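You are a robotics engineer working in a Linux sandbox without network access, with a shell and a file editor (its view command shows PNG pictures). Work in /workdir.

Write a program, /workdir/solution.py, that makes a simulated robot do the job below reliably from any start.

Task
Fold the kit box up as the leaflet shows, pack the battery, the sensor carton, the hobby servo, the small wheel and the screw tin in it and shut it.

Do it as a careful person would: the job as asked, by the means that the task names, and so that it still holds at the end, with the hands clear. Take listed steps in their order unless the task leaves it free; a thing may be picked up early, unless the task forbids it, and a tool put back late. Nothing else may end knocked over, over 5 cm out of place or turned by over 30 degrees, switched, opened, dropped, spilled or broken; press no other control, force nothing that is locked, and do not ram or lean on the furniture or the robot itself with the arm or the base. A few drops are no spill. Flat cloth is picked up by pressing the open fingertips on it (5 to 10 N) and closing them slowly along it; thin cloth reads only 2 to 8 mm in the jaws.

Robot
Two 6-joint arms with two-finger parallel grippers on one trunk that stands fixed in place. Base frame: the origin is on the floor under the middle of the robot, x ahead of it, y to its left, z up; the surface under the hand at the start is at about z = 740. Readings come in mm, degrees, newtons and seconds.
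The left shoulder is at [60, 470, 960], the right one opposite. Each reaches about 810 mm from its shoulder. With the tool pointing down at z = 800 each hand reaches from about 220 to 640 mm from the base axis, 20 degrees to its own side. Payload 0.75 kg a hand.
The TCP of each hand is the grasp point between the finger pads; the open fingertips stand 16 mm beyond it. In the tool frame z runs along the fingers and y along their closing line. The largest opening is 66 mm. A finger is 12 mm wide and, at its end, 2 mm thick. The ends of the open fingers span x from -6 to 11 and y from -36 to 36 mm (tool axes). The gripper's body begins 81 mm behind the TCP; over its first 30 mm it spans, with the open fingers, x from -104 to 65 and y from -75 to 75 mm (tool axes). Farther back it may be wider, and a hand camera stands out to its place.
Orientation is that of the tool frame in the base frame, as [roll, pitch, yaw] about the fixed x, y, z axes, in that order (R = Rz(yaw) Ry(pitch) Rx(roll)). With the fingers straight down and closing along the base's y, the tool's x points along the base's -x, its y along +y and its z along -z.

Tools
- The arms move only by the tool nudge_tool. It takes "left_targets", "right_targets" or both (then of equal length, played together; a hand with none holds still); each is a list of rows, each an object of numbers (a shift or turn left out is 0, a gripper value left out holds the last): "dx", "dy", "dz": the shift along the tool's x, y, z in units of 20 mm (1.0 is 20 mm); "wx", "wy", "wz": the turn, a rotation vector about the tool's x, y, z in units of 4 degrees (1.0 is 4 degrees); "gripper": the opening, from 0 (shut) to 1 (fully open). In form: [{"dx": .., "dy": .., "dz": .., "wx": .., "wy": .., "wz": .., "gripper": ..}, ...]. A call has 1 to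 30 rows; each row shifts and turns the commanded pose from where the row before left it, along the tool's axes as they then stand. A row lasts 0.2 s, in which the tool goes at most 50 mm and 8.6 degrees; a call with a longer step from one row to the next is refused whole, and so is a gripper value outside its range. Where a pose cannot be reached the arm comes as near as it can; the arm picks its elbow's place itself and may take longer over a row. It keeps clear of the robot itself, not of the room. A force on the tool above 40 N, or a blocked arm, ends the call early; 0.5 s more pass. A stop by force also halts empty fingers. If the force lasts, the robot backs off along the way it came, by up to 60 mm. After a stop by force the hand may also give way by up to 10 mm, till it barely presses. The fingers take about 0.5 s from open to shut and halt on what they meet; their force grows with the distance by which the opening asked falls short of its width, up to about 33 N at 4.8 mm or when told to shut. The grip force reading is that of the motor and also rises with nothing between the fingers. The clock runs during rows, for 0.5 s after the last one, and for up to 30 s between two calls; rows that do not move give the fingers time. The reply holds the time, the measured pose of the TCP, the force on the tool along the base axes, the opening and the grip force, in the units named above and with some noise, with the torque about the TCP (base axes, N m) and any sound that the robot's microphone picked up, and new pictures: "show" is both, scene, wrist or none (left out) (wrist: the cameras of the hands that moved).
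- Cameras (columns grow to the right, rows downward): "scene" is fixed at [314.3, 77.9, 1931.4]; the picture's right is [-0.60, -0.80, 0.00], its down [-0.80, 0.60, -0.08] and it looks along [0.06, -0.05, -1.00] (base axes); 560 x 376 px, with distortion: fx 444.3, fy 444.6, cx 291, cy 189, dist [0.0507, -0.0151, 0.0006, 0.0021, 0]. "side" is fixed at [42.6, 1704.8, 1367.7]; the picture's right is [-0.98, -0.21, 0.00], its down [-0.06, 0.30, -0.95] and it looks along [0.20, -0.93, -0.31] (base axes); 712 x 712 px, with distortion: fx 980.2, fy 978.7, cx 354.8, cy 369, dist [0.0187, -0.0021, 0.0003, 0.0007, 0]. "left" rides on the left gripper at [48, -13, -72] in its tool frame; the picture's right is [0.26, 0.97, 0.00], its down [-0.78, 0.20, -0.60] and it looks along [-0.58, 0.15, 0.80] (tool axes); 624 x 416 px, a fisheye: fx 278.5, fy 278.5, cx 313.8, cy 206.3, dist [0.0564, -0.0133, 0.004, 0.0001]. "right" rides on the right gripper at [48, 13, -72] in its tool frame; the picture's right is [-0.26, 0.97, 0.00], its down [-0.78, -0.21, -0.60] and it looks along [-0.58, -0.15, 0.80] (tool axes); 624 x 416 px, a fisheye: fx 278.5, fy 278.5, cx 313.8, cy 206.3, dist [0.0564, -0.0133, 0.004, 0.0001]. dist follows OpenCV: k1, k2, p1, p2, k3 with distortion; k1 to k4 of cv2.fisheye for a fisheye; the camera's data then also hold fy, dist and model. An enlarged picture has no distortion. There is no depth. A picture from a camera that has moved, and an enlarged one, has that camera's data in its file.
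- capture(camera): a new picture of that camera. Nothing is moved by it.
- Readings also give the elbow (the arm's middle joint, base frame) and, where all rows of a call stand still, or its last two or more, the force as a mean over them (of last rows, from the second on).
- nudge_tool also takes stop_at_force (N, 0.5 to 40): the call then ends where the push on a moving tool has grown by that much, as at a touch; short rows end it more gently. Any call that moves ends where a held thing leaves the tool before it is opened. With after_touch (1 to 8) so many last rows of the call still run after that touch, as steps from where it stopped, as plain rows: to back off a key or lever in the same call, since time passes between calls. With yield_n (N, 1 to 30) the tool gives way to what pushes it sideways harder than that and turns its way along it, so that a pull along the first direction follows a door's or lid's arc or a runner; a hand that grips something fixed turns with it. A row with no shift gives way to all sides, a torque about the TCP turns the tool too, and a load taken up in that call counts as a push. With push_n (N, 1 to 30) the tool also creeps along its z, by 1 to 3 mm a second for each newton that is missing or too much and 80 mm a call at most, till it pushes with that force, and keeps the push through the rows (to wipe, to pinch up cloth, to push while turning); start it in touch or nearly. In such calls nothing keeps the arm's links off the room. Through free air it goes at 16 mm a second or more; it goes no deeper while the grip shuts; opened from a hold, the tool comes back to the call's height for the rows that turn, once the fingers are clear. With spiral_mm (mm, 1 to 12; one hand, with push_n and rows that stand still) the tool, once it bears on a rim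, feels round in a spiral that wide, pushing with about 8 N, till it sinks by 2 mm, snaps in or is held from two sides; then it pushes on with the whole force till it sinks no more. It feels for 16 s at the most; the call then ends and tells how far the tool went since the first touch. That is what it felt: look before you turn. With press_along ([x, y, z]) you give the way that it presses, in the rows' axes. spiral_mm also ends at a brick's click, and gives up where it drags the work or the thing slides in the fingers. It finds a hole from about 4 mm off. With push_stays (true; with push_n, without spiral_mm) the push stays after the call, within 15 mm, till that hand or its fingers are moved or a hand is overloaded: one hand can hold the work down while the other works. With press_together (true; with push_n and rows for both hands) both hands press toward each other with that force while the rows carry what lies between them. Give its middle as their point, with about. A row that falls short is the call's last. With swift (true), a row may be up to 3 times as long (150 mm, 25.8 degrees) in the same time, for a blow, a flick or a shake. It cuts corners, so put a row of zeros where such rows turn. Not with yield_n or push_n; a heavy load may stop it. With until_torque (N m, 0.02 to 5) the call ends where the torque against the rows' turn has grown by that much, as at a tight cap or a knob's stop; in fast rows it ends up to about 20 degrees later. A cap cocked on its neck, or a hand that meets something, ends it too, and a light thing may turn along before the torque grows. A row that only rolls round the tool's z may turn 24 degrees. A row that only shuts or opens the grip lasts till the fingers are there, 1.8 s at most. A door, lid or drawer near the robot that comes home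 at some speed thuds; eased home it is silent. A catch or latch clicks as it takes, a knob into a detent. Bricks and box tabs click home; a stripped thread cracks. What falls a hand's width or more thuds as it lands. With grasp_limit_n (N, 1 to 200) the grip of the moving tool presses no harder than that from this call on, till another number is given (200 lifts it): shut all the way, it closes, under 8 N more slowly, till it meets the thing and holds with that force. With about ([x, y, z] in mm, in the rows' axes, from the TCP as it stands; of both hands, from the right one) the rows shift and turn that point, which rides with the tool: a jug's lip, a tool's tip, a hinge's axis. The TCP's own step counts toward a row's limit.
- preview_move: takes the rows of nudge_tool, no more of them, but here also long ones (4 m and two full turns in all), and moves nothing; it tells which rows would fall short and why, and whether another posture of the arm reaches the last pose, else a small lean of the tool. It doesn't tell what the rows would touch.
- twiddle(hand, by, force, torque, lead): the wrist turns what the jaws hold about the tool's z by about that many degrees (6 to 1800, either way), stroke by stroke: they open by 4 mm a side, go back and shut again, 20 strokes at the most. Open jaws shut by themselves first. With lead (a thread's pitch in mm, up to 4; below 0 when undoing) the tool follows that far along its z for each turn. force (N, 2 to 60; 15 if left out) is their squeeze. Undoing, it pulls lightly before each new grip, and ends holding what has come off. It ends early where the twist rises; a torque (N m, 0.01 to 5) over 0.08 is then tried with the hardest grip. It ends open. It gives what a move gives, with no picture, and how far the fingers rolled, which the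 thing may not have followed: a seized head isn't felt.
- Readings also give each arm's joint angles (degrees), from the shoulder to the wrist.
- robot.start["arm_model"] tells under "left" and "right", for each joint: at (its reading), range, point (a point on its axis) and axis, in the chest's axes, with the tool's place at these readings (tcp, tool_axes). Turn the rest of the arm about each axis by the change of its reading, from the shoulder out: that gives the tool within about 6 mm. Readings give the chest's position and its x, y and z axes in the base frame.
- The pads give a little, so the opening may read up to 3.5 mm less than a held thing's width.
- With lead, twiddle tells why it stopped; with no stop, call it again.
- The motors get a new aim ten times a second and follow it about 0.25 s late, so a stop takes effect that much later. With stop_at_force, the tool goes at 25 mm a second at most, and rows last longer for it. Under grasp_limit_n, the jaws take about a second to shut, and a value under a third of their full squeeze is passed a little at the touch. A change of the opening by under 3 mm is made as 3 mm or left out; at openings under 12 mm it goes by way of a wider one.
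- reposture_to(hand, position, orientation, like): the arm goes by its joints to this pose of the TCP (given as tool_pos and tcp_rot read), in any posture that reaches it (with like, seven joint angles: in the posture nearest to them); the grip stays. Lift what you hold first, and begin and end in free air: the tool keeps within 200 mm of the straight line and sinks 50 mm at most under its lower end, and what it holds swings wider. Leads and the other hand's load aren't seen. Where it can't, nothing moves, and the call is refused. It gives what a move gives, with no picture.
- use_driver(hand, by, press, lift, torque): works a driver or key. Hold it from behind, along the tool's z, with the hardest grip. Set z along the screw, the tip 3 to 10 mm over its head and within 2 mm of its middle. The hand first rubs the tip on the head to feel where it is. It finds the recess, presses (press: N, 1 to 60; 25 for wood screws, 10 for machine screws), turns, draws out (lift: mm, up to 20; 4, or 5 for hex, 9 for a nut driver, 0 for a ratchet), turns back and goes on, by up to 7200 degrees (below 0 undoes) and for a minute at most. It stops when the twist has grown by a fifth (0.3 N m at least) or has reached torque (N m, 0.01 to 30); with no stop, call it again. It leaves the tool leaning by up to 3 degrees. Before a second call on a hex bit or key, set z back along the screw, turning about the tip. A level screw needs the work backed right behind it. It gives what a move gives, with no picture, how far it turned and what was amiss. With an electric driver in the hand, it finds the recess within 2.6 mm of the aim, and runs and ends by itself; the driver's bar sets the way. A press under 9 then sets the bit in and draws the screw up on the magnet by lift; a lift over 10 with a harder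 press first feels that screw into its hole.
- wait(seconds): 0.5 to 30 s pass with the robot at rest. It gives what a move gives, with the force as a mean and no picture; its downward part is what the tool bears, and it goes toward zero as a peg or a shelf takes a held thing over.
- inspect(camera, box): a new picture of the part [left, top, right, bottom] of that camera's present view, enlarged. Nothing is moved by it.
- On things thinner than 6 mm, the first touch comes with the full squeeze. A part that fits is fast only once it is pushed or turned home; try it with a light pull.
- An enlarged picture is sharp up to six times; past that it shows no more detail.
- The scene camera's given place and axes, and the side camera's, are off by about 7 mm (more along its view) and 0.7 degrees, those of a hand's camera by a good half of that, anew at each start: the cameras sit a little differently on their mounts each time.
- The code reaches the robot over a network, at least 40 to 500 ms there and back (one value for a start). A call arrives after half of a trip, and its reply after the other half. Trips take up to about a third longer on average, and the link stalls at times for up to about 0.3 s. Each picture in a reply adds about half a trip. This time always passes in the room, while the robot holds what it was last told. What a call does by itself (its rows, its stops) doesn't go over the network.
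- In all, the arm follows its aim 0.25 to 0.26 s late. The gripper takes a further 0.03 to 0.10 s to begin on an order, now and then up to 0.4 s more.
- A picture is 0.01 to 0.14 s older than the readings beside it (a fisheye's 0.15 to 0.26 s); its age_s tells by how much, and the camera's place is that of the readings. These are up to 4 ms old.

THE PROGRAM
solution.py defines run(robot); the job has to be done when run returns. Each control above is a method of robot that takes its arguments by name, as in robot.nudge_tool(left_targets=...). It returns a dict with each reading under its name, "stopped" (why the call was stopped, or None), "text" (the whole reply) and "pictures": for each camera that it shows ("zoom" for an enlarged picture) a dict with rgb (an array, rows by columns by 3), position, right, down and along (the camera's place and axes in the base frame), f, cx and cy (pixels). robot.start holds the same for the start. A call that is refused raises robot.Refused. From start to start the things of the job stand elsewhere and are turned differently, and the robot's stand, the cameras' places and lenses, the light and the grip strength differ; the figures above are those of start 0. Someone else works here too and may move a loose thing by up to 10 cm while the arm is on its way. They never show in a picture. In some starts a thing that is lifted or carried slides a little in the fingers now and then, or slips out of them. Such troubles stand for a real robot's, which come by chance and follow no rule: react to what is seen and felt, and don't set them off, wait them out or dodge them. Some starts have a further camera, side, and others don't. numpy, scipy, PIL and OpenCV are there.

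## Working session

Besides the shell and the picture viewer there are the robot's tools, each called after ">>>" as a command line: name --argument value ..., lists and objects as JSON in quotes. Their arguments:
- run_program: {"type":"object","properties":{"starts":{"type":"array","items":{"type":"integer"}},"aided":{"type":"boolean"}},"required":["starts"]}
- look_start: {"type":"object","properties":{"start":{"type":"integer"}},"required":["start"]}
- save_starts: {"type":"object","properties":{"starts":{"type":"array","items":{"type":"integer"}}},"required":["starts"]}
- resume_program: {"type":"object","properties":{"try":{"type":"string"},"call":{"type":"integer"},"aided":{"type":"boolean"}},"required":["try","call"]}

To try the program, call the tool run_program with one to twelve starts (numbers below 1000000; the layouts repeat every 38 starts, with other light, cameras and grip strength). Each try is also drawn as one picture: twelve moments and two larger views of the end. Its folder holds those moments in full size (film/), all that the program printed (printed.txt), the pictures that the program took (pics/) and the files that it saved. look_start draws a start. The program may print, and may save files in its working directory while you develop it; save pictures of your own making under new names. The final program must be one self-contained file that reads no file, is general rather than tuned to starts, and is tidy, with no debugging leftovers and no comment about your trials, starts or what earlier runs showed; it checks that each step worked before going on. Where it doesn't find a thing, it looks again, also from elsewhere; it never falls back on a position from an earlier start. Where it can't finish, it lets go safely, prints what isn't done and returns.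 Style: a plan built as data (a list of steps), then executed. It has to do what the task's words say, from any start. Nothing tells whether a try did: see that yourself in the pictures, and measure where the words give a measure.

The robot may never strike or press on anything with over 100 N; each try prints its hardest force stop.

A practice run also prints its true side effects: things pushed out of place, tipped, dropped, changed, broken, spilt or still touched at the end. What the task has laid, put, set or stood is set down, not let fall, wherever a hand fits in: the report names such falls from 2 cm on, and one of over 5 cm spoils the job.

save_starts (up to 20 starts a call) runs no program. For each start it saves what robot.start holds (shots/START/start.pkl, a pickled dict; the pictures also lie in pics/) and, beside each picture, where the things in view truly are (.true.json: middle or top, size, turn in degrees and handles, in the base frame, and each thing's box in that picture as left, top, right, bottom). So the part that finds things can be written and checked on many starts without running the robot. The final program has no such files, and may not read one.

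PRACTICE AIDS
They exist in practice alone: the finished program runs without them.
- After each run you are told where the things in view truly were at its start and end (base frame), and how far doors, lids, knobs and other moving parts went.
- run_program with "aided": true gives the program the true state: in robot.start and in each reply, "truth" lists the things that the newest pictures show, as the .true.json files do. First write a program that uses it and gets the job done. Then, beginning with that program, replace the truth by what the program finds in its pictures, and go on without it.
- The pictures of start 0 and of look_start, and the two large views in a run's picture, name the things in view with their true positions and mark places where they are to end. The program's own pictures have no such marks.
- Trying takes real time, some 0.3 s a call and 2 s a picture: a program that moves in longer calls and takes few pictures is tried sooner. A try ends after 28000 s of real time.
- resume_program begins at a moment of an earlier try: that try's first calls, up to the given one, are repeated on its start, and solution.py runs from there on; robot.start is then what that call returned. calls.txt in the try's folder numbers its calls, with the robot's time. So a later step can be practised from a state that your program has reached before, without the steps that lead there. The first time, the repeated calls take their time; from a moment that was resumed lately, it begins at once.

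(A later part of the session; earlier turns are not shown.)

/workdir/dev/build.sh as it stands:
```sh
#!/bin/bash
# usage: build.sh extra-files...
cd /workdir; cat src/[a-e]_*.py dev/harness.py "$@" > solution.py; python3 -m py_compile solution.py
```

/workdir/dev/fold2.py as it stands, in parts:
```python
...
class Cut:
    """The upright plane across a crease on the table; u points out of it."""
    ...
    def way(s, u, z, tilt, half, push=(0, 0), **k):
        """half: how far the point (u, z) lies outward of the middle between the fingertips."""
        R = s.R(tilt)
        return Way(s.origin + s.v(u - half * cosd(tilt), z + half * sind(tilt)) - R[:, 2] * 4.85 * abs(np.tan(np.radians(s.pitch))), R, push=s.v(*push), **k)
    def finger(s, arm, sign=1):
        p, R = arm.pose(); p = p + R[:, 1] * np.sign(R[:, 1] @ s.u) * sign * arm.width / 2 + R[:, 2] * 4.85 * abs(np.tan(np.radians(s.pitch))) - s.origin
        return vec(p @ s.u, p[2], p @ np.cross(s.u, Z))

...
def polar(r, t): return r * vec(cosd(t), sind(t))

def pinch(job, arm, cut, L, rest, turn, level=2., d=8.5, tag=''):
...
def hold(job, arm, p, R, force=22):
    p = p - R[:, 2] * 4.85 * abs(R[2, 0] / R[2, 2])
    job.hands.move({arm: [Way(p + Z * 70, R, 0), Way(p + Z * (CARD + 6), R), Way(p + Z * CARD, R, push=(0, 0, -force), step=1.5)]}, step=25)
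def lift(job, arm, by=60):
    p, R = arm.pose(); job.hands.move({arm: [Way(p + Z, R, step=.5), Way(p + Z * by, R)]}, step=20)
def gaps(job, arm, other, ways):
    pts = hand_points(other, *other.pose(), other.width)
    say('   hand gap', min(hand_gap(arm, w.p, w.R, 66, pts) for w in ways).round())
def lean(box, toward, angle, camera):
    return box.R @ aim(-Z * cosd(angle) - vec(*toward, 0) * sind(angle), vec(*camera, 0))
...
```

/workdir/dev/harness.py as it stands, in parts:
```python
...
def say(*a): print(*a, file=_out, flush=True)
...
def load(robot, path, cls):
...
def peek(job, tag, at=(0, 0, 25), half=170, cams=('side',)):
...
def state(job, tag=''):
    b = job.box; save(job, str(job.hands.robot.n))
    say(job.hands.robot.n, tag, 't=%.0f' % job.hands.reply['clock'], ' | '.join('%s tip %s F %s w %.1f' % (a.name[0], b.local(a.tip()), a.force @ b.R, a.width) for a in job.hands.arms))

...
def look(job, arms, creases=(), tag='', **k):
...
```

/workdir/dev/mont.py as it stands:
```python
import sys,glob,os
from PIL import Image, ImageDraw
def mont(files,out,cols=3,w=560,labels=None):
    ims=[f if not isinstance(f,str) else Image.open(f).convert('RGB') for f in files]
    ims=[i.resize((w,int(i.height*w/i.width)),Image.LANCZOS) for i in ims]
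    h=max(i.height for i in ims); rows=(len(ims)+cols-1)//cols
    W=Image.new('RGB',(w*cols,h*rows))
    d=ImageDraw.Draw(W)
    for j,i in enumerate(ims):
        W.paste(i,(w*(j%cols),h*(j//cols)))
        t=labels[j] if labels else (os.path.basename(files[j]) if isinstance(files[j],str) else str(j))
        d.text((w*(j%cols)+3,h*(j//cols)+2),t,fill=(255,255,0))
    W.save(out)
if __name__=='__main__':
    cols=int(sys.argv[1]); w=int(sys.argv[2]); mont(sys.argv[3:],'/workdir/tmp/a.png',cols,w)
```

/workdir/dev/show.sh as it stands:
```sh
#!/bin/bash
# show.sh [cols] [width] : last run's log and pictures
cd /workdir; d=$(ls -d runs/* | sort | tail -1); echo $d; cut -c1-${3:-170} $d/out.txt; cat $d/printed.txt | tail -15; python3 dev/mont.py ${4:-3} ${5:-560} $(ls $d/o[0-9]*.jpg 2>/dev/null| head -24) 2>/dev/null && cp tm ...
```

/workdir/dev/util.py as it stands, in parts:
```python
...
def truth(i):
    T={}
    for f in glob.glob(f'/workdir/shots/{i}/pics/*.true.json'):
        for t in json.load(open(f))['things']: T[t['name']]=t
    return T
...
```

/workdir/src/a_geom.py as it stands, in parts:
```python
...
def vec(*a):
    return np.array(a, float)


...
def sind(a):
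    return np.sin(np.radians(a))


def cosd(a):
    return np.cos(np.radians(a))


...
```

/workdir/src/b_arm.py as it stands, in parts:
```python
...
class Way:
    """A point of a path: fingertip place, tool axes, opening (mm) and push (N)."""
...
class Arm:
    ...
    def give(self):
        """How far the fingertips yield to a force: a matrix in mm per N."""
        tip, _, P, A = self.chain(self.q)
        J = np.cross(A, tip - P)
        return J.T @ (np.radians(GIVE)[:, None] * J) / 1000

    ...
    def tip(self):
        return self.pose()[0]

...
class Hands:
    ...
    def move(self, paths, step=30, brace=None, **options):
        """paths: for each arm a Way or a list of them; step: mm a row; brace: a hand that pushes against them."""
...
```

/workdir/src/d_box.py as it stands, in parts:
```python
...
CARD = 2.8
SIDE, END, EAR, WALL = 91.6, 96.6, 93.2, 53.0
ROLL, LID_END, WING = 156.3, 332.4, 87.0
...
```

```bash
cd /workdir; cat > dev/fold3.py <<'EOF'
def chain_point(a, b, r, off=CARD / 2):
    """A point on the inner wall's outer face, r from its crease; a: front wall's angle, b: the two upper creases' sum."""
    return vec(0, CARD / 2) + polar(WALL, a) + polar(6.7, a + b / 2) + polar(r, a + b) + polar(off, a + b - 90)

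def front_up(job, arm, brace, cut, rise, most=100, bend=60, tilt=4, side=6.):
    H = job.hands; L = 109.3
    def at(u, z, push=(0, 0), tilt=tilt, **k): return cut.way(u, z, tilt, 15, push, **k)
    h0 = min(12, rise - 1); t0 = np.degrees(rise / L)
    ways = [at(L + 8, 50, grip=30), at(L + 8, rise - h0 + 3, step=10), at(L + 7, rise - h0, step=3), at(L, rise - h0, (-side, .5), step=2.5)]
    for t in np.linspace(t0, 60, 8)[1:]:
        h = np.interp(t, (35, 60), (h0, 12))
        H_ = np.interp(t, (20, 50), (side, 3))
        ways.append(at(*(polar(L, t) - (0, h)), (-H_, (2 - H_ * sind(t)) / cosd(t) - 2 * (t > 35)), step=8))
    H.move({arm: ways}, brace=brace, step=20); say('  up', cut.finger(arm), arm.force); peek(job, 'up', (0, -130, 40), 130)
    ways = []
    for a, b in ((70, 10), (85, 15), (most, 25), (most, bend)):
        r = 50 - 14 * (a + b > 90)
        q = chain_point(a, b, r) - (0, 14 * (a + b <= 90))
        ways.append(at(*q, polar(230 / (r + 6 + 53 * cosd(b)), a + b + 90), step=10))
    gaps(job, arm, brace, ways)
    H.move({arm: ways}, brace=brace); say('  over', cut.finger(arm), arm.force, ways[-1].p - arm.tip()); peek(job, 'over', (0, -100, 40), 130)
    H.move({arm: [at(10, 85), at(50, 85), at(80, 80), at(80, 130)]}, step=14, brace=brace)
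def fang(job, name):
    return job.hands.robot.truth['kit box ' + name]['now']
EOF
cat > dev/e18.py <<'EOF'
def run(robot):
    job = load(robot, '027_start0/ck_46.pkl', Job)
    H, box = job.hands, job.box; F, K = H.arms; P = box.point
    lift(job, K, 70); H.move({K: Way(P(0, 70, 110), lean(box, (0, 1), 20, (1, 0)))}); hold(job, K, P(0, 60, 0), lean(box, (0, 1), 20, (0, -1)))
    def cut(y=END): return Cut(box, (0, -y), (0, -1), (1, 0), 0)
    H.move({F: cut().way(110, 100, 0, 33, grip=66, dwell=1)}, show='wrist'); look(job, [F], [], 'pre'); state(job, 'pre')
    pinch(job, F, cut(ROLL), 50.1, 0, 30); box.fold['inner'] = 10;  look(job, [F], ['inner'], 'pin'); peek(job, 'pin', (0, -130, 40), 130); state(job, 'pin')
    front_up(job, F, K, cut(), 50 * sind(box.fold['inner']))
    box.fold.update(front=48, top=15, inner=12)
    H.move({F: cut().way(90, 130, 0, 33, grip=66, dwell=1)}, show='wrist'); look(job, [F], ['front', 'top', 'inner'], 'rel')
    peek(job, 'end', (0, -100, 40), 130); state(job, 'end')
EOF
dev/build.sh dev/job0.py dev/fold2.py dev/fold3.py dev/e18.py
```

```text
(no output)
```

>>> resume_program --try "027_start0" --call 46 --aided true

```text
start 0: the program ran to its end; ended at 146 s after 17 calls; force stops 0; side effects: kit box is still touched; picture: runs/029_start0/film.png
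truly, at the start (base frame, mm): kit box middle [410.0, 48.0, 741.0], turned 179.0 degrees; battery middle [540.0, 304.0, 749.0], turned 128.0 degrees; kit box inside top [410.0, 46.0, 743.0], turned 179.0 degrees; sensor carton middle [483.0, 406.0, 750.0], turned -41.0 degrees; hobby servo middle [301.0, 436.0, 750.0], turned 20.0 degrees; small wheel middle [341.0, -412.0, 750.0], turned 125.0 degrees; screw tin middle [435.0, -381.0, 750.0], turned 57.0 degrees; kit box right back ear middle [289.0, -72.0, 741.0], turned to 0.0 degrees (shut 90.0, open 0.0); kit box back wall middle [407.0, -76.0, 741.0], turned to -0.0 degrees (shut 90.0, open 0.0); kit box right lid wing middle [296.0, -194.0, 741.0], turned to 0.0 degrees (shut 90.0, open 0.0); kit box lid middle [404.0, -194.0, 741.0], turned to 0.0 degrees (shut 90.0, open 0.0); kit box right side middle [292.0, 51.0, 741.0], turned to 0.0 degrees (shut 90.0, open 0.0); kit box wall top middle [414.0, 201.0, 741.0], turned to -0.0 degrees (shut 90.0, open 0.0); kit box front wall middle [413.0, 171.0, 741.0], turned to -0.0 degrees (shut 90.0, open 0.0); kit box inner wall middle [415.0, 230.0, 741.0], turned to -0.0 degrees (shut 90.0, open 0.0); kit box right front ear middle [295.0, 173.0, 741.0], turned to -0.0 degrees (shut 90.0, open 0.0)
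truly, at the end (base frame, mm): kit box middle [402.0, 54.0, 741.0], turned -177.0 degrees; battery middle [540.0, 304.0, 749.0], turned 128.0 degrees; kit box inside top [402.0, 52.0, 743.0], turned -177.0 degrees; sensor carton middle [483.0, 406.0, 750.0], turned -41.0 degrees; hobby servo middle [301.0, 436.0, 750.0], turned 20.0 degrees; small wheel middle [341.0, -412.0, 750.0], turned 125.0 degrees; screw tin middle [435.0, -381.0, 750.0], turned 57.0 degrees; kit box back wall middle [409.0, -69.0, 742.0], turned to 0.2 degrees (shut 90.0, open 0.0); kit box left back ear middle [513.0, -63.0, 764.0], turned to -1.3 degrees (shut 90.0, open 0.0); kit box right back ear middle [304.0, -74.0, 764.0], turned to -0.4 degrees (shut 90.0, open 0.0); kit box left side middle [506.0, 60.0, 765.0], turned to 61.8 degrees (shut 90.0, open 0.0); kit box right side middle [297.0, 49.0, 764.0], turned to 59.6 degrees (shut 90.0, open 0.0); kit box left front ear middle [476.0, 160.0, 778.0], turned to 72.9 degrees (shut 90.0, open 0.0); kit box wall top middle [394.0, 207.0, 742.0], turned to -0.5 degrees (shut 90.0, open 0.0); kit box right front ear middle [316.0, 151.0, 779.0], turned to 74.1 degrees (shut 90.0, open 0.0); kit box inner wall middle [392.0, 236.0, 744.0], turned to 5.9 degrees (shut 90.0, open 0.0)
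truly, parts that move: kit box right back ear turns from 90 (shut) to 0 (open) degrees: 0 at the start, -0.4 to 0 on the way, -0.4 at the end; kit box back wall turns from 90 (shut) to 0 (open) degrees: -0 at the start, -0 to 0.3 on the way, 0.2 at the end; kit box right lid wing turns from 90 (shut) to 0 (open) degrees: 0 at the start, 0 to 0 on the way, 0 at the end; kit box lid turns from 90 (shut) to 0 (open) degrees: 0 at the start, 0 to 0 on the way, 0 at the end; kit box right side turns from 90 (shut) to 0 (open) degrees: 0 at the start, 0 to 59.6 on the way, 59.6 at the end; kit box wall top turns from 90 (shut) to 0 (open) degrees: -0 at the start, -0.5 to 11.2 on the way, -0.5 at the end; kit box front wall turns from 90 (shut) to 0 (open) degrees: -0 at the start, -0.2 to -0 on the way, 0 at the end; kit box inner wall turns from 90 (shut) to 0 (open) degrees: -0 at the start, -0 to 23.4 on the way, 5.9 at the end
```

```bash
cd /workdir; dev/show.sh 4 400 260 3 540
```

```text
runs/029_start0
50 look pre [402.2  50.2 182.5] moved [-2.2  0.2  0.1]  all 57/58 0.1s | Lback_ear=-1 Lfront_ear=73 Lside=62 Rside=60 box [402.0, 54.0, 741.0] -177.0
50 pre t=122 l tip [  -2.9 -174.   101.4] F [-1.2 -0.2 -0.1] w 65.9 | r tip [-2.3 62.8  3.4] F [ 2.4  3.6 26.4] w 0.0
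  land [58.3  0.7 -1.6] [-7.6  3.1 -1.5] [-0.6  1.2 25.3]
  shut [47.9  0.8 -2.1] [-7.6  3.  -1.6] [-1.4  0.6 22.4] 55.6 12.6
  turn [39.8 30.7 -1.4] [-7.4  3.9 -1. ] [ 0.7  0.7 17.7] 54.3 12.2
55 look pin [402.2  49.5 182.6] moved [-0.  -0.7  0.1] inner=6(38/38) all 46/53 0.1s | inner_wall=5 Lback_ear=-1 Lfront_ear=73 Lside=62 Rfront_ear=74 wall_top=1 box [402.0, 54.0, 741.0] -177.0
56 pin side inner_wall=5 Lback_ear=-1 Lfront_ear=73 Lside=62 Rfront_ear=74 wall_top=1 box [402.0, 54.0, 741.0] -177.0
56 pin t=131 l tip [  -0.9 -181.6   46.2] F [-2.1  1.7 -1.2] w 65.1 | r tip [-2.3 61.9  3.4] F [ 2.4  4.9 27.1] w 0.0
  up [51.1 83.  -4.3] [-2.5  2.3  0.2]
58 up side inner_wall=6 Lback_ear=-1 Lfront_ear=73 Lside=62 Rfront_ear=74 box [402.0, 54.0, 741.0] -177.0
   hand gap 23.0
  over [-48.4  71.3  -2.4] [-2.2  3.2  0.8] [2.3 1.7 1.1]
60 over side Lback_ear=-1 Lfront_ear=73 Lside=62 Rfront_ear=74 Rside=60 box [402.0, 54.0, 741.0] -177.0
62 look rel [403.2  47.3 182.5] moved [ 1.1 -2.2 -0.1] front=47(0/8) top=14(0/0) inner=12(1/37) all 20/75 0.1s | inner_wall=6 Lback_ear=-1 Lfront_ear=73 Lside=62 Rfront_ear=74 Rside=60 box [402.0, 54.0, 741.0] -177.0
63 end side inner_wall=6 Lback_ear=-1 Lfront_ear=73 Lside=62 Rfront_ear=74 Rside=60 box [402.0, 54.0, 741.0] -177.0
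63 end t=146 l tip [   2.2 -156.3  131.4] F [ 2.7 -2.3 -0.8] w 65.9 | r tip [-1.4 59.5  3.5] F [ 3.3  2.4 26.9] w 0.0
```

View /workdir/tmp/a.png

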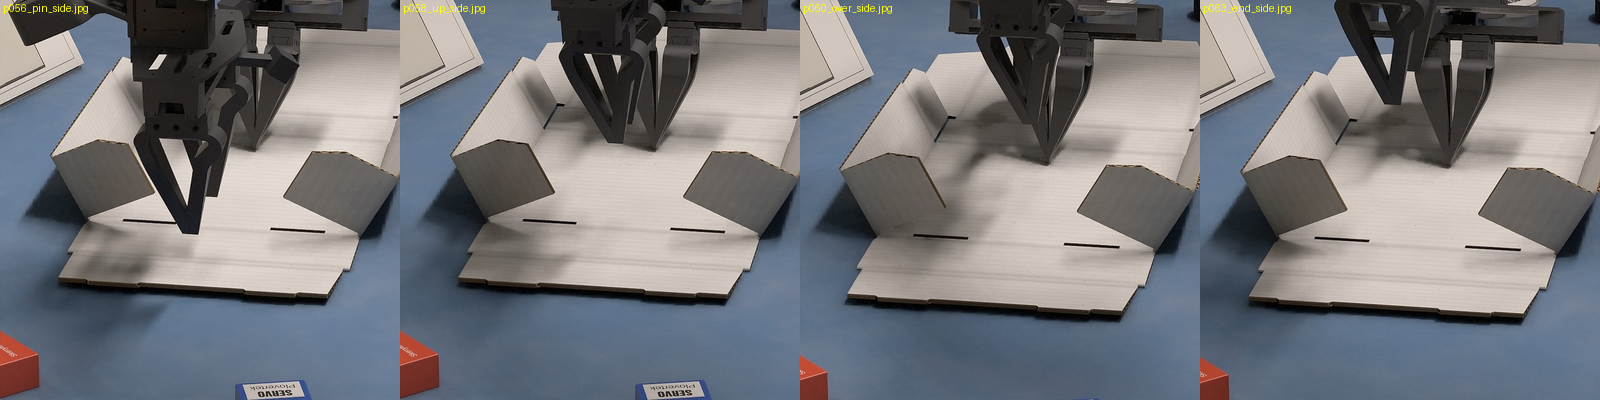

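```bash
cd /workdir; cat > dev/e19.py <<'EOF'
def run(robot):
    job = load(robot, '029_start0/ck_56.pkl', Job)
    H, box = job.hands, job.box; F, K = H.arms; P = box.point
    cut = Cut(box, (0, -END), (0, -1), (1, 0), 0); L = 109.3
    def at(u, z, push=(0, 0), tilt=4, **k): return cut.way(u, z, tilt, 15, push, **k)
    def go(tag, *ways):
        H.move({F: list(ways)}, brace=K, step=20); say(tag, cut.finger(F), F.force @ box.R, F.width)
        peek(job, tag, (0, -190, 15), 60, ('side', 'scene'))
    say(F.give() * 10, F.nudge)
    go('a', at(L + 8, 50, grip=30), at(L + 8, 4, step=10), at(L + 7, 1, step=3))
    go('b', at(L, 1, (-6, .5), step=2.5))
    go('c', at(L, 5, (-6, 1.5), step=2.5))
    go('d', at(L - 1, 12, (-6, 1.5), step=2.5))
    go('e', at(L - 4, 25, (-6, 1), step=4))
    state(job)
EOF
dev/build.sh dev/job0.py dev/fold2.py dev/fold3.py dev/e19.py
```

```text
(no output)
```

>>> resume_program --try "029_start0" --call 56 --aided true

```text
start 0: the program ran to its end; ended at 140 s after 15 calls; force stops 0; side effects: kit box is still touched; kit box inner is still touched; picture: runs/030_start0/film.png
truly, at the start (base frame, mm): kit box middle [410.0, 48.0, 741.0], turned 179.0 degrees; battery middle [540.0, 304.0, 749.0], turned 128.0 degrees; kit box inside top [410.0, 46.0, 743.0], turned 179.0 degrees; sensor carton middle [483.0, 406.0, 750.0], turned -41.0 degrees; hobby servo middle [301.0, 436.0, 750.0], turned 20.0 degrees; small wheel middle [341.0, -412.0, 750.0], turned 125.0 degrees; screw tin middle [435.0, -381.0, 750.0], turned 57.0 degrees; kit box right back ear middle [289.0, -72.0, 741.0], turned to 0.0 degrees (shut 90.0, open 0.0); kit box back wall middle [407.0, -76.0, 741.0], turned to -0.0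 degrees (shut 90.0, open 0.0); kit box right lid wing middle [296.0, -194.0, 741.0], turned to 0.0 degrees (shut 90.0, open 0.0); kit box lid middle [404.0, -194.0, 741.0], turned to 0.0 degrees (shut 90.0, open 0.0); kit box right side middle [292.0, 51.0, 741.0], turned to 0.0 degrees (shut 90.0, open 0.0); kit box wall top middle [414.0, 201.0, 741.0], turned to -0.0 degrees (shut 90.0, open 0.0); kit box front wall middle [413.0, 171.0, 741.0], turned to -0.0 degrees (shut 90.0, open 0.0); kit box inner wall middle [415.0, 230.0, 741.0], turned to -0.0 degrees (shut 90.0, open 0.0); kit box right front ear middle [295.0, 173.0, 741.0], turned to -0.0 degrees (shut 90.0, open 0.0)
truly, at the end (base frame, mm): kit box middle [402.0, 54.0, 741.0], turned -177.0 degrees; battery middle [540.0, 304.0, 749.0], turned 128.0 degrees; kit box inside top [402.0, 52.0, 743.0], turned -177.0 degrees; sensor carton middle [483.0, 406.0, 750.0], turned -41.0 degrees; hobby servo middle [301.0, 436.0, 750.0], turned 20.0 degrees; small wheel middle [341.0, -412.0, 750.0], turned 125.0 degrees; screw tin middle [435.0, -381.0, 750.0], turned 57.0 degrees; kit box inner wall middle [393.0, 234.0, 757.0], turned to 12.4 degrees (shut 90.0, open 0.0); kit box wall top middle [395.0, 207.0, 746.0], turned to 5.6 degrees (shut 90.0, open 0.0); kit box back wall middle [408.0, -69.0, 741.0], turned to 0.2 degrees (shut 90.0, open 0.0); kit box front wall middle [396.0, 177.0, 744.0], turned to 4.7 degrees (shut 90.0, open 0.0); kit box left back ear middle [513.0, -63.0, 764.0], turned to -1.3 degrees (shut 90.0, open 0.0); kit box left front ear middle [476.0, 160.0, 778.0], turned to 73.0 degrees (shut 90.0, open 0.0); kit box right front ear middle [317.0, 151.0, 779.0], turned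 to 74.1 degrees (shut 90.0, open 0.0); kit box right back ear middle [304.0, -74.0, 764.0], turned to -0.4 degrees (shut 90.0, open 0.0); kit box left side middle [506.0, 59.0, 765.0], turned to 61.8 degrees (shut 90.0, open 0.0)
truly, parts that move: kit box right back ear turns from 90 (shut) to 0 (open) degrees: 0 at the start, -0.4 to 0 on the way, -0.4 at the end; kit box back wall turns from 90 (shut) to 0 (open) degrees: -0 at the start, -0 to 0.3 on the way, 0.2 at the end; kit box right lid wing turns from 90 (shut) to 0 (open) degrees: 0 at the start, 0 to 0 on the way, 0 at the end; kit box lid turns from 90 (shut) to 0 (open) degrees: 0 at the start, 0 to 0 on the way, 0 at the end; kit box right side turns from 90 (shut) to 0 (open) degrees: 0 at the start, 0 to 59.6 on the way, 59.6 at the end; kit box wall top turns from 90 (shut) to 0 (open) degrees: -0 at the start, -1.6 to 11.2 on the way, 5.6 at the end; kit box front wall turns from 90 (shut) to 0 (open) degrees: -0 at the start, -0.2 to 4.7 on the way, 4.7 at the end; kit box inner wall turns from 90 (shut) to 0 (open) degrees: -0 at the start, -0 to 23.4 on the way, 12.4 at the end
```

```bash
cd /workdir; dev/show.sh 4 400 200 3 540; d=$(ls -d runs/* | sort | tail -1); python3 dev/mont.py 5 320 $d/p*side.jpg $d/p*scene.jpg
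```

```text
runs/030_start0
[[15.2  7.1  4.7]
 [ 7.1 20.7 -3.3]
 [ 4.7 -3.3  7.1]] [0.  0.  0.8]
a [118.3   2.2  -0.7] [ 1.9 -2.   1.9] 30.2
58 a side inner_wall=4 Lback_ear=-1 Lfront_ear=73 Lside=62 Rside=60 wall_top=-2 box [402.0, 54.0, 741.0] -177.0
59 a scene inner_wall=4 Lback_ear=-1 Lfront_ear=73 Lside=62 Rside=60 wall_top=-2 box [402.0, 54.0, 741.0] -177.0
b [108.6   3.2  -1.9] [ 3.1 -6.8  2.3] 31.1
61 b side inner_wall=4 Lback_ear=-1 Lfront_ear=73 Lside=62 Rfront_ear=74 wall_top=-2 box [402.0, 54.0, 741.0] -177.0
62 b scene inner_wall=4 Lback_ear=-1 Lfront_ear=73 Lside=62 Rfront_ear=74 wall_top=-2 box [402.0, 54.0, 741.0] -177.0
c [108.4   4.   -1.9] [ 0.3 -4.2 -1.5] 30.8
64 c side inner_wall=5 Lback_ear=-1 Lfront_ear=73 Lside=62 Rfront_ear=74 wall_top=-2 box [402.0, 54.0, 741.0] -177.0
65 c scene inner_wall=5 Lback_ear=-1 Lfront_ear=73 Lside=62 Rfront_ear=74 wall_top=-1 box [402.0, 54.0, 741.0] -177.0
d [107.7  12.7  -1.5] [ 2.7 -5.  -1.3] 31.3
67 d side front_wall=1 inner_wall=9 Lback_ear=-1 Lfront_ear=73 Lside=62 Rfront_ear=74 wall_top=2 box [402.0, 54.0, 741.0] -177.0
68 d scene front_wall=1 inner_wall=9 Lback_ear=-1 Lfront_ear=73 Lside=62 Rfront_ear=74 wall_top=3 box [402.0, 54.0, 741.0] -177.0
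e [105.2  26.1  -1.5] [ 0.8 -5.1 -2.1] 31.1
70 e side front_wall=5 inner_wall=12 Lback_ear=-1 Lfront_ear=73 Lside=62 Rfront_ear=74 wall_top=6 box [402.0, 54.0, 741.0] -177.0
71 e scene front_wall=5 inner_wall=12 Lback_ear=-1 Lfront_ear=73 Lside=62 Rfront_ear=74 wall_top=6 box [402.0, 54.0, 741.0] -177.0
71  t=140 l tip [   1.4 -186.3   27.2] F [ 0.8 -5.1 -2.1] w 31.1 | r tip [-1.9 62.3  3.5] F [ 0.2  5.3 25.4] w 0.0
```

View /workdir/tmp/a.png

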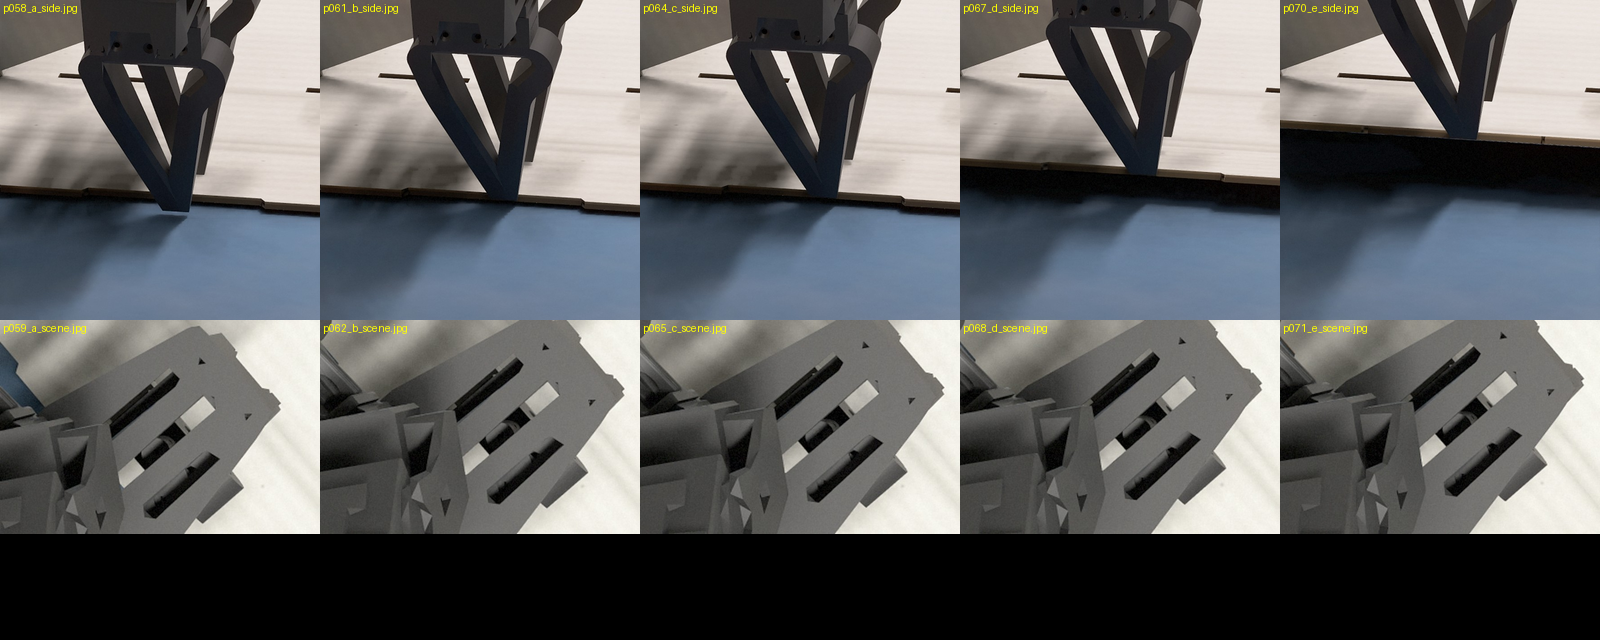

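```bash
cd /workdir
cat > dev/fold3.py <<'EOF'
def chain_point(a, b, r, off=CARD / 2):
    """A point on the inner wall's outer face, r from its crease; a: front wall's angle, b: the two upper creases' sum."""
    return vec(0, CARD / 2) + polar(WALL, a) + polar(6.7, a + b / 2) + polar(r, a + b) + polar(off, a + b - 90)

def front_up(job, arm, brace, cut, rise, most=100, bend=60, tilt=4, side=6.):
    H = job.hands; L = 109.
    def at(u, z, push=(0, 0), tilt=tilt, **k): return cut.way(u, z, tilt, 33, push, **k)
    h0 = min(12, rise - .5); t0 = np.degrees(rise / L)
    ways = [at(L + 8, 50, grip=66), at(L + 8, rise - h0 + 3, step=10), at(L + 7, rise - h0, step=3), at(L, rise - h0, (-side, 0), step=2.5, dwell=2)]
    for t in np.linspace(t0, 60, 8)[1:]:
        h = np.interp(t, (35, 60), (h0, 12))
        H_ = np.interp(t, (20, 50), (side, 3))
        ways.append(at(*(polar(L, t) - (0, h)), (-H_, (2 - H_ * sind(t)) / cosd(t) - 2 * (t > 35)), step=5 if t < 15 else 8))
    H.move({arm: ways}, brace=brace, step=20); say('  up', cut.finger(arm), arm.force); peek(job, 'up', (0, -130, 40), 130)
    ways = []
    for a, b, lean in ((70, 10, 6), (85, 15, 10), (most, 25, 14), (most, bend, 18)):
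        r = 50 - 14 * (a + b > 90)
        q = chain_point(a, b, r) - (0, 14 * (a + b <= 90))
        ways.append(at(*q, polar(230 / (r + 6 + 53 * cosd(b)), a + b + 90), lean, step=10))
    gaps(job, arm, brace, ways)
    H.move({arm: ways}, brace=brace); say('  over', cut.finger(arm), arm.force, ways[-1].p - arm.tip()); peek(job, 'over', (0, -100, 40), 130)
    H.move({arm: [at(10, 85, tilt=10), at(50, 85), at(80, 80), at(80, 130)]}, step=14, brace=brace)
def fang(job, name):
    return job.hands.robot.truth['kit box ' + name]['now']
EOF
cat > dev/e18.py <<'EOF'
def run(robot):
    job = load(robot, '029_start0/ck_50.pkl', Job)
    H, box = job.hands, job.box; F, K = H.arms; P = box.point
    def cut(y=END): return Cut(box, (0, -y), (0, -1), (1, 0), 0)
    pinch(job, F, cut(ROLL), 50.1, 0, 40); box.fold['inner'] = 10;  look(job, [F], ['inner'], 'pin'); peek(job, 'pin', (0, -130, 40), 130); state(job, 'pin')
    front_up(job, F, K, cut(), 50 * sind(box.fold['inner']))
    box.fold.update(front=48, top=15, inner=12)
    H.move({F: cut().way(90, 130, 0, 33, grip=66, dwell=1)}, show='wrist'); look(job, [F], ['front', 'top', 'inner'], 'rel')
    peek(job, 'end', (0, -100, 40), 130); state(job, 'end')
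EOF
dev/build.sh dev/job0.py dev/fold2.py dev/fold3.py dev/e18.py
```

```text
(no output)
```

>>> resume_program --try "029_start0" --call 50 --aided true

```text
start 0: the program ran to its end; ended at 148 s after 13 calls; force stops 0; side effects: kit box is still touched; picture: runs/031_start0/film.png
truly, at the start (base frame, mm): kit box middle [410.0, 48.0, 741.0], turned 179.0 degrees; battery middle [540.0, 304.0, 749.0], turned 128.0 degrees; kit box inside top [410.0, 46.0, 743.0], turned 179.0 degrees; sensor carton middle [483.0, 406.0, 750.0], turned -41.0 degrees; hobby servo middle [301.0, 436.0, 750.0], turned 20.0 degrees; small wheel middle [341.0, -412.0, 750.0], turned 125.0 degrees; screw tin middle [435.0, -381.0, 750.0], turned 57.0 degrees; kit box right back ear middle [289.0, -72.0, 741.0], turned to 0.0 degrees (shut 90.0, open 0.0); kit box back wall middle [407.0, -76.0, 741.0], turned to -0.0 degrees (shut 90.0, open 0.0); kit box right lid wing middle [296.0, -194.0, 741.0], turned to 0.0 degrees (shut 90.0, open 0.0); kit box lid middle [404.0, -194.0, 741.0], turned to 0.0 degrees (shut 90.0, open 0.0); kit box right side middle [292.0, 51.0, 741.0], turned to 0.0 degrees (shut 90.0, open 0.0); kit box wall top middle [414.0, 201.0, 741.0], turned to -0.0 degrees (shut 90.0, open 0.0); kit box front wall middle [413.0, 171.0, 741.0], turned to -0.0 degrees (shut 90.0, open 0.0); kit box inner wall middle [415.0, 230.0, 741.0], turned to -0.0 degrees (shut 90.0, open 0.0); kit box right front ear middle [295.0, 173.0, 741.0], turned to -0.0 degrees (shut 90.0, open 0.0)
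truly, at the end (base frame, mm): kit box middle [402.0, 54.0, 741.0], turned -177.0 degrees; battery middle [540.0, 304.0, 749.0], turned 128.0 degrees; kit box inside top [402.0, 52.0, 743.0], turned -177.0 degrees; sensor carton middle [483.0, 406.0, 750.0], turned -41.0 degrees; hobby servo middle [301.0, 436.0, 750.0], turned 20.0 degrees; small wheel middle [341.0, -412.0, 750.0], turned 125.0 degrees; screw tin middle [435.0, -381.0, 750.0], turned 57.0 degrees; kit box back wall middle [409.0, -69.0, 741.0], turned to 0.2 degrees (shut 90.0, open 0.0); kit box inner wall middle [394.0, 198.0, 812.0], turned to 17.2 degrees (shut 90.0, open 0.0); kit box wall top middle [395.0, 187.0, 785.0], turned to 2.3 degrees (shut 90.0, open 0.0); kit box left back ear middle [512.0, -63.0, 765.0], turned to -1.3 degrees (shut 90.0, open 0.0); kit box right back ear middle [305.0, -74.0, 765.0], turned to -0.4 degrees (shut 90.0, open 0.0); kit box left side middle [505.0, 60.0, 765.0], turned to 63.3 degrees (shut 90.0, open 0.0); kit box right side middle [298.0, 49.0, 765.0], turned to 62.6 degrees (shut 90.0, open 0.0); kit box front wall middle [396.0, 168.0, 762.0], turned to 49.7 degrees (shut 90.0, open 0.0); kit box left front ear middle [475.0, 160.0, 778.0], turned to 73.0 degrees (shut 90.0, open 0.0)
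truly, parts that move: kit box right back ear turns from 90 (shut) to 0 (open) degrees: 0 at the start, -0.4 to 0 on the way, -0.4 at the end; kit box back wall turns from 90 (shut) to 0 (open) degrees: -0 at the start, -0 to 0.3 on the way, 0.2 at the end; kit box right lid wing turns from 90 (shut) to 0 (open) degrees: 0 at the start, 0 to 0 on the way, 0 at the end; kit box lid turns from 90 (shut) to 0 (open) degrees: 0 at the start, 0 to 0 on the way, 0 at the end; kit box right side turns from 90 (shut) to 0 (open) degrees: 0 at the start, 0 to 62.6 on the way, 62.6 at the end; kit box wall top turns from 90 (shut) to 0 (open) degrees: -0 at the start, -0 to 15.1 on the way, 2.3 at the end; kit box front wall turns from 90 (shut) to 0 (open) degrees: -0 at the start, -0.2 to 101.6 on the way, 49.7 at the end; kit box inner wall turns from 90 (shut) to 0 (open) degrees: -0 at the start, -0.1 to 39.7 on the way, 17.2 at the end
```

```bash
cd /workdir; dev/show.sh 4 400 260 3 540
```

```text
runs/031_start0
  land [58.7  0.7 -1.8] [-7.1  3.2 -1.7] [-0.6  0.6 24.7]
  shut [48.1  0.8 -1.7] [-7.   3.  -1.5] [-1.2  0.9 22.8] 55.1 12.7
  turn [33.3 38.1 -1.5] [-7.6  4.1 -1.2] [-0.6  0.8 18. ] 53.2 11.9
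55 look pin [401.1  48.5 182.4] moved [-1.1 -1.7 -0.1] inner=13(38/38) all 49/54 0.1s | inner_wall=12 Lback_ear=-1 Lfront_ear=73 Lside=62 Rfront_ear=74 wall_top=1 box [402.0, 54.0, 741.0] -177.0
56 pin side inner_wall=12 Lback_ear=-1 Lfront_ear=73 Lside=62 Rfront_ear=74 wall_top=1 box [402.0, 54.0, 741.0] -177.0
56 pin t=132 l tip [  -1.5 -182.4   45.9] F [-4.   2.4 -1.4] w 65.1 | r tip [-3.3 61.3  3.3] F [ 1.2  4.  26.5] w 0.0
  up [55.4 81.8 -1.8] [-1.8  4.2  1.1]
58 up side front_wall=40 inner_wall=28 Lback_ear=-1 Lfront_ear=73 Lside=62 Rfront_ear=74 wall_top=10 box [402.0, 54.0, 741.0] -177.0
   hand gap 16.0
  over [-49.4  76.9  -1.9] [ 0.7 -0.6  6.3] [ 2.   2.  -4.5]
60 over side front_wall=102 inner_wall=40 Lback_ear=-1 Lfront_ear=123 Lside=64 Rfront_ear=123 wall_top=15 box [402.0, 54.0, 741.0] -177.0
62 look rel [401.9  48.4 182.3] moved [ 0.8 -0.1 -0.2] front=48(3/4) top=8(0/0) inner=13(30/38) all 53/70 0.1s | front_wall=50 inner_wall=17 Lback_ear=-1 Lfront_ear=73 Lside=63 Rside=63 wall_top=2 box [402.0, 54.0, 741.0] -177.0
63 end side front_wall=50 inner_wall=17 Lback_ear=-1 Lfront_ear=73 Lside=63 Rside=63 wall_top=2 box [402.0, 54.0, 741.0] -177.0
63 end t=147 l tip [   0.9 -154.3  131.6] F [ 2.4 -2.4 -0.1] w 65.1 | r tip [-2.6 61.1  3.4] F [ 0.6  2.4 26.6] w 0.0
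```

View /workdir/tmp/a.png

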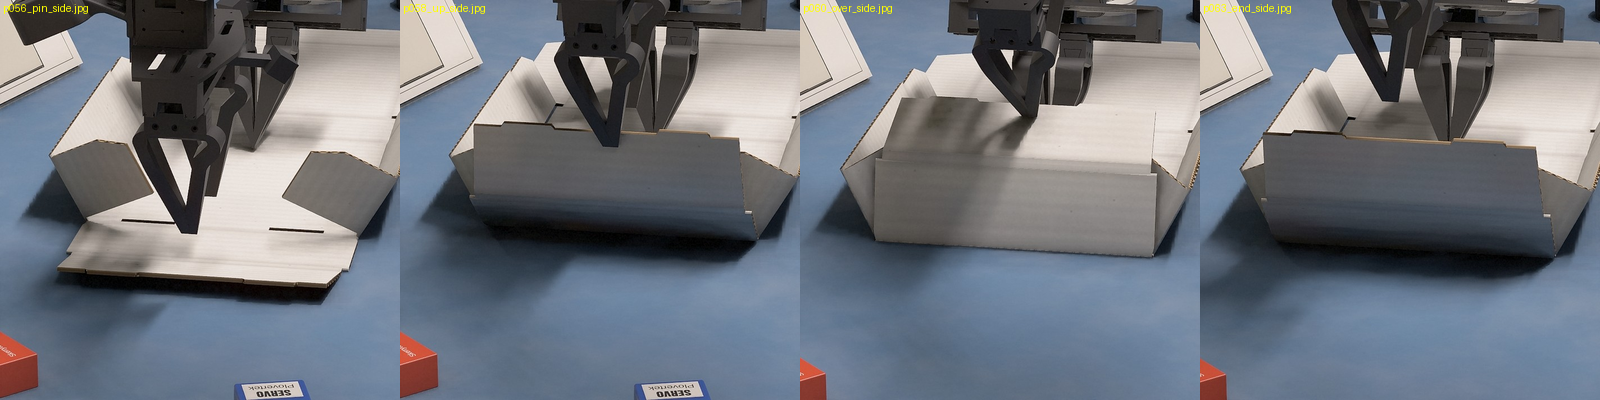

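```bash
cd /workdir; cat >> dev/fold3.py <<'EOF'
def roll_ways(cut, a0, b0, r=36.):
    def at(a, b, tilt, N, w=None, off=0., drag=0., **k):
        phi = a + b
        q = chain_point(a, b, r, CARD / 2 + off) if phi > 90 else chain_point(a, b, 50.1, CARD / 2 + off) - (0, 50.1 - r)
        if phi < 155: q = q + (2.3, -1)
        w = w or (2 - q[0]) / cosd(tilt)
        return cut.way(*q, tilt, -w / 2, polar(N, phi + 90) + polar(drag, phi), grip=w, **k)
    first = at(a0, b0, 24, 0, 66, 9)
    return [[Way(first.p + Z * 40, first.R, 66), first, at(a0, b0, 24, 1, 66, step=4), at(68, b0 + 8, 24, 2.5, 66, step=10), at(82, 35, 24, 3.5, 66, step=10), at(88, 55, 24, 6, 66, step=8)],
            [at(88, 75, 24, 8, 66, step=7), at(88, 92, 24, 10, 60, step=7)],
            [at(89, 110, 22, 10, step=5), at(90, 135, 16, 8, step=5)],
            [at(90, 155, 8, 4, step=5), at(90, 170, 0, 0, step=4)]], at(90, 180, 0, 0)
EOF
cat > dev/e20.py <<'EOF'
def run(robot):
    job = load(robot, '031_start0/ck_63.pkl', Job)
    H, box = job.hands, job.box; F, K = H.arms; P = box.point
    cut = Cut(box, (0, -END), (0, -1), (1, 0), 0)
    parts, last = roll_ways(cut, 50, 19)
    for i, ways in enumerate(parts):
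        gaps(job, F, K, ways)
        H.move({F: ways}, brace=K, step=15, grasp_limit_n=200); say(i, cut.finger(F, -1), cut.finger(F), F.force @ box.R, F.width, H.reply['left_gripper_force'], ways[-1].p - F.tip()); peek(job, 'r%d' % i, (0, -90, 35), 110); state(job)
    last.grip = 0; last.dwell = 3
    H.move({F: last}, step=4, show='wrist'); say(cut.finger(F, -1), cut.finger(F), F.force @ box.R, F.width, H.reply['left_gripper_force']); peek(job, 'shut', (0, -90, 35), 110); state(job)
    H.move({F: [Way(last.p, last.R, 30, dwell=2), Way(last.p + Z * 60, last.R, 30), Way(P(0, -60, 130), lean(box, (0, 0), 0, (1, 0)), 66)]}, step=15, show='wrist')
    box.fold.update({'front': 90, 'top': 90, 'inner': 90, ('side', 1): 88, ('side', -1): 88, ('front ear', 1): 90, ('front ear', -1): 90}); look(job, [F], [], 'end')
    peek(job, 'end', (0, -90, 35), 130); state(job, 'end')
EOF
dev/build.sh dev/job0.py dev/fold2.py dev/fold3.py dev/e20.py
```

```text
(no output)
```

>>> resume_program --try "031_start0" --call 63 --aided true

```text
start 0: the program ran to its end; ended at 167 s after 12 calls; force stops 1, the hardest at 42 N; side effects: kit box is still touched; picture: runs/032_start0/film.png
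truly, at the start (base frame, mm): kit box middle [410.0, 48.0, 741.0], turned 179.0 degrees; battery middle [540.0, 304.0, 749.0], turned 128.0 degrees; kit box inside top [410.0, 46.0, 743.0], turned 179.0 degrees; sensor carton middle [483.0, 406.0, 750.0], turned -41.0 degrees; hobby servo middle [301.0, 436.0, 750.0], turned 20.0 degrees; small wheel middle [341.0, -412.0, 750.0], turned 125.0 degrees; screw tin middle [435.0, -381.0, 750.0], turned 57.0 degrees; kit box right back ear middle [289.0, -72.0, 741.0], turned to 0.0 degrees (shut 90.0, open 0.0); kit box back wall middle [407.0, -76.0, 741.0], turned to -0.0 degrees (shut 90.0, open 0.0); kit box right lid wing middle [296.0, -194.0, 741.0], turned to 0.0 degrees (shut 90.0, open 0.0); kit box lid middle [404.0, -194.0, 741.0], turned to 0.0 degrees (shut 90.0, open 0.0); kit box right side middle [292.0, 51.0, 741.0], turned to 0.0 degrees (shut 90.0, open 0.0); kit box wall top middle [414.0, 201.0, 741.0], turned to -0.0 degrees (shut 90.0, open 0.0); kit box front wall middle [413.0, 171.0, 741.0], turned to -0.0 degrees (shut 90.0, open 0.0); kit box inner wall middle [415.0, 230.0, 741.0], turned to -0.0 degrees (shut 90.0, open 0.0); kit box right front ear middle [295.0, 173.0, 741.0], turned to -0.0 degrees (shut 90.0, open 0.0)
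truly, at the end (base frame, mm): kit box middle [400.0, 80.0, 741.0], turned -179.0 degrees; battery middle [540.0, 304.0, 749.0], turned 128.0 degrees; kit box inside top [400.0, 78.0, 743.0], turned -179.0 degrees; sensor carton middle [483.0, 406.0, 750.0], turned -41.0 degrees; hobby servo middle [301.0, 436.0, 750.0], turned 20.0 degrees; small wheel middle [341.0, -412.0, 750.0], turned 125.0 degrees; screw tin middle [435.0, -381.0, 750.0], turned 57.0 degrees; kit box back wall middle [403.0, -43.0, 741.0], turned to 0.0 degrees (shut 90.0, open 0.0); kit box inner wall middle [398.0, 181.0, 823.0], turned to 28.8 degrees (shut 90.0, open 0.0); kit box left back ear middle [511.0, -40.0, 762.0], turned to -1.2 degrees (shut 90.0, open 0.0); kit box wall top middle [398.0, 192.0, 796.0], turned to 12.2 degrees (shut 90.0, open 0.0); kit box right back ear middle [295.0, -45.0, 762.0], turned to -0.4 degrees (shut 90.0, open 0.0); kit box front wall middle [398.0, 184.0, 767.0], turned to 73.7 degrees (shut 90.0, open 0.0); kit box left side middle [508.0, 82.0, 763.0], turned to 53.0 degrees (shut 90.0, open 0.0); kit box left front ear middle [482.0, 176.0, 780.0], turned to 88.4 degrees (shut 90.0, open 0.0); kit box lid middle [406.0, -161.0, 741.0], turned to -0.0 degrees (shut 90.0, open 0.0)
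truly, parts that move: kit box right back ear turns from 90 (shut) to 0 (open) degrees: 0 at the start, -0.4 to 0 on the way, -0.4 at the end; kit box back wall turns from 90 (shut) to 0 (open) degrees: -0 at the start, -0 to 0.3 on the way, 0 at the end; kit box right lid wing turns from 90 (shut) to 0 (open) degrees: 0 at the start, 0 to 0 on the way, 0 at the end; kit box lid turns from 90 (shut) to 0 (open) degrees: 0 at the start, 0 to 0 on the way, -0 at the end; kit box right side turns from 90 (shut) to 0 (open) degrees: 0 at the start, 0 to 62.6 on the way, 62.6 at the end; kit box wall top turns from 90 (shut) to 0 (open) degrees: -0 at the start, -0 to 27.5 on the way, 12.2 at the end; kit box front wall turns from 90 (shut) to 0 (open) degrees: -0 at the start, -0.2 to 128.1 on the way, 73.7 at the end; kit box inner wall turns from 90 (shut) to 0 (open) degrees: -0 at the start, -0.1 to 53.3 on the way, 28.8 at the end
```

```bash
cd /workdir; dev/show.sh 3 480 260 3 540
```

```text
runs/032_start0
   hand gap 101.0
0 [-29.   84.   -2.3] [30.4 57.2 -2. ] [ 1.4 -2.7  3.6] 65.1 0.3 [ 2.   2.9 -1.9]
65 r0 side front_wall=98 inner_wall=28 Lback_ear=-1 Lfront_ear=108 Lside=64 Rfront_ear=109 wall_top=8 box [402.0, 54.0, 741.0] -177.0
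65  t=152 l tip [  2.1 -97.3  70.6] F [ 1.4 -2.7  3.6] w 65.1 | r tip [-2.6 61.   3.4] F [-0.5  2.1 24.5] w 0.0
   hand gap 92.0
1 [-42.3  68.5  -2.3] [13.1 43.  -1.9] [ 4.4 -3.9 18.5] 61.0 1.8 [ 2.   3.3 -7.4]
67 r1 side front_wall=102 inner_wall=45 Lback_ear=-1 Lfront_ear=127 Lside=67 Rfront_ear=127 wall_top=18 box [402.0, 54.0, 741.0] -177.0
67  t=154 l tip [  2.1 -82.   55.8] F [ 4.4 -3.9 18.5] w 61.0 | r tip [-2.7 61.1  3.4] F [ 0.4  1.3 23.6] w 0.0
   hand gap 71.0
68 !! {'stopped': 'stopped in row 7 (left hand): the force on the tool passed its limit at 42 N (the readings are from after the stop); the commanded pose is now the measured one', 'stopped in row 7 (left hand)': 'the force on the tool passed its limit at 42 N
2 [-42.9  64.9  -2.3] [-8.6 51.7 -1.7] [ 2.3 -5.3  8.1] 36.7 1.6 [  1.5  10.5 -30.7]
69 r2 side front_wall=101 inner_wall=47 Lback_ear=-1 Lfront_ear=132 Lside=70 Rfront_ear=133 wall_top=23 box [402.0, 54.0, 741.0] -177.0
69  t=156 l tip [  2.  -70.8  58.3] F [ 2.3 -5.3  8.1] w 36.7 | r tip [-2.8 61.2  3.9] F [2.9 4.9 8. ] w 0.0
   hand gap 48.0
3 [-45.7  48.8  -0.7] [-28.4  47.5  -0.6] [ 2.4  6.3 23.9] 17.3 4.2 [ -0.5  30.9 -28.4]
71 r3 side front_wall=122 inner_wall=49 Lback_ear=-1 Lfront_ear=158 Lside=44 Rfront_ear=158 wall_top=23 box [403.0, 54.0, 741.0] -177.0
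71  t=159 l tip [  0.7 -59.5  48.1] F [ 2.4  6.3 23.9] w 17.3 | r tip [-5.6 62.5  4.2] F [-0.6  1.3  3.2] w 0.0
[-38.6  45.3  -0.9] [-28.7  44.5  -0.7] [-1.9 10.8 24.3] 10.0 33.6
73 shut side front_wall=128 inner_wall=53 Lback_ear=-1 Lfront_ear=151 Lside=34 Rfront_ear=151 wall_top=28 box [401.0, 58.0, 741.0] -178.0
73  t=163 l tip [  0.8 -62.9  44.9] F [-1.9 10.8 24.3] w 10.0 | r tip [-4.6 61.1  4.6] F [-0.2 -0.7  0.8] w 0.0
74 look end [423.7  55.4 180.6] moved [21.8  7.  -1.7]  all 47/78 0.1s | front_wall=74 inner_wall=29 Lback_ear=-1 Lfront_ear=88 Lside=53 wall_top=12 box [400.0, 80.0, 741.0] -179.0
75 end side front_wall=74 inner_wall=29 Lback_ear=-1 Lfront_ear=88 Lside=53 wall_top=12 box [400.0, 80.0, 741.0] -179.0
75 end t=167 l tip [ 23.5 -54.3 127.5] F [ 3.  -3.5  0.1] w 65.9 | r tip [16.5 66.6  4.6] F [-0.3 -0.3  2. ] w 0.0
```

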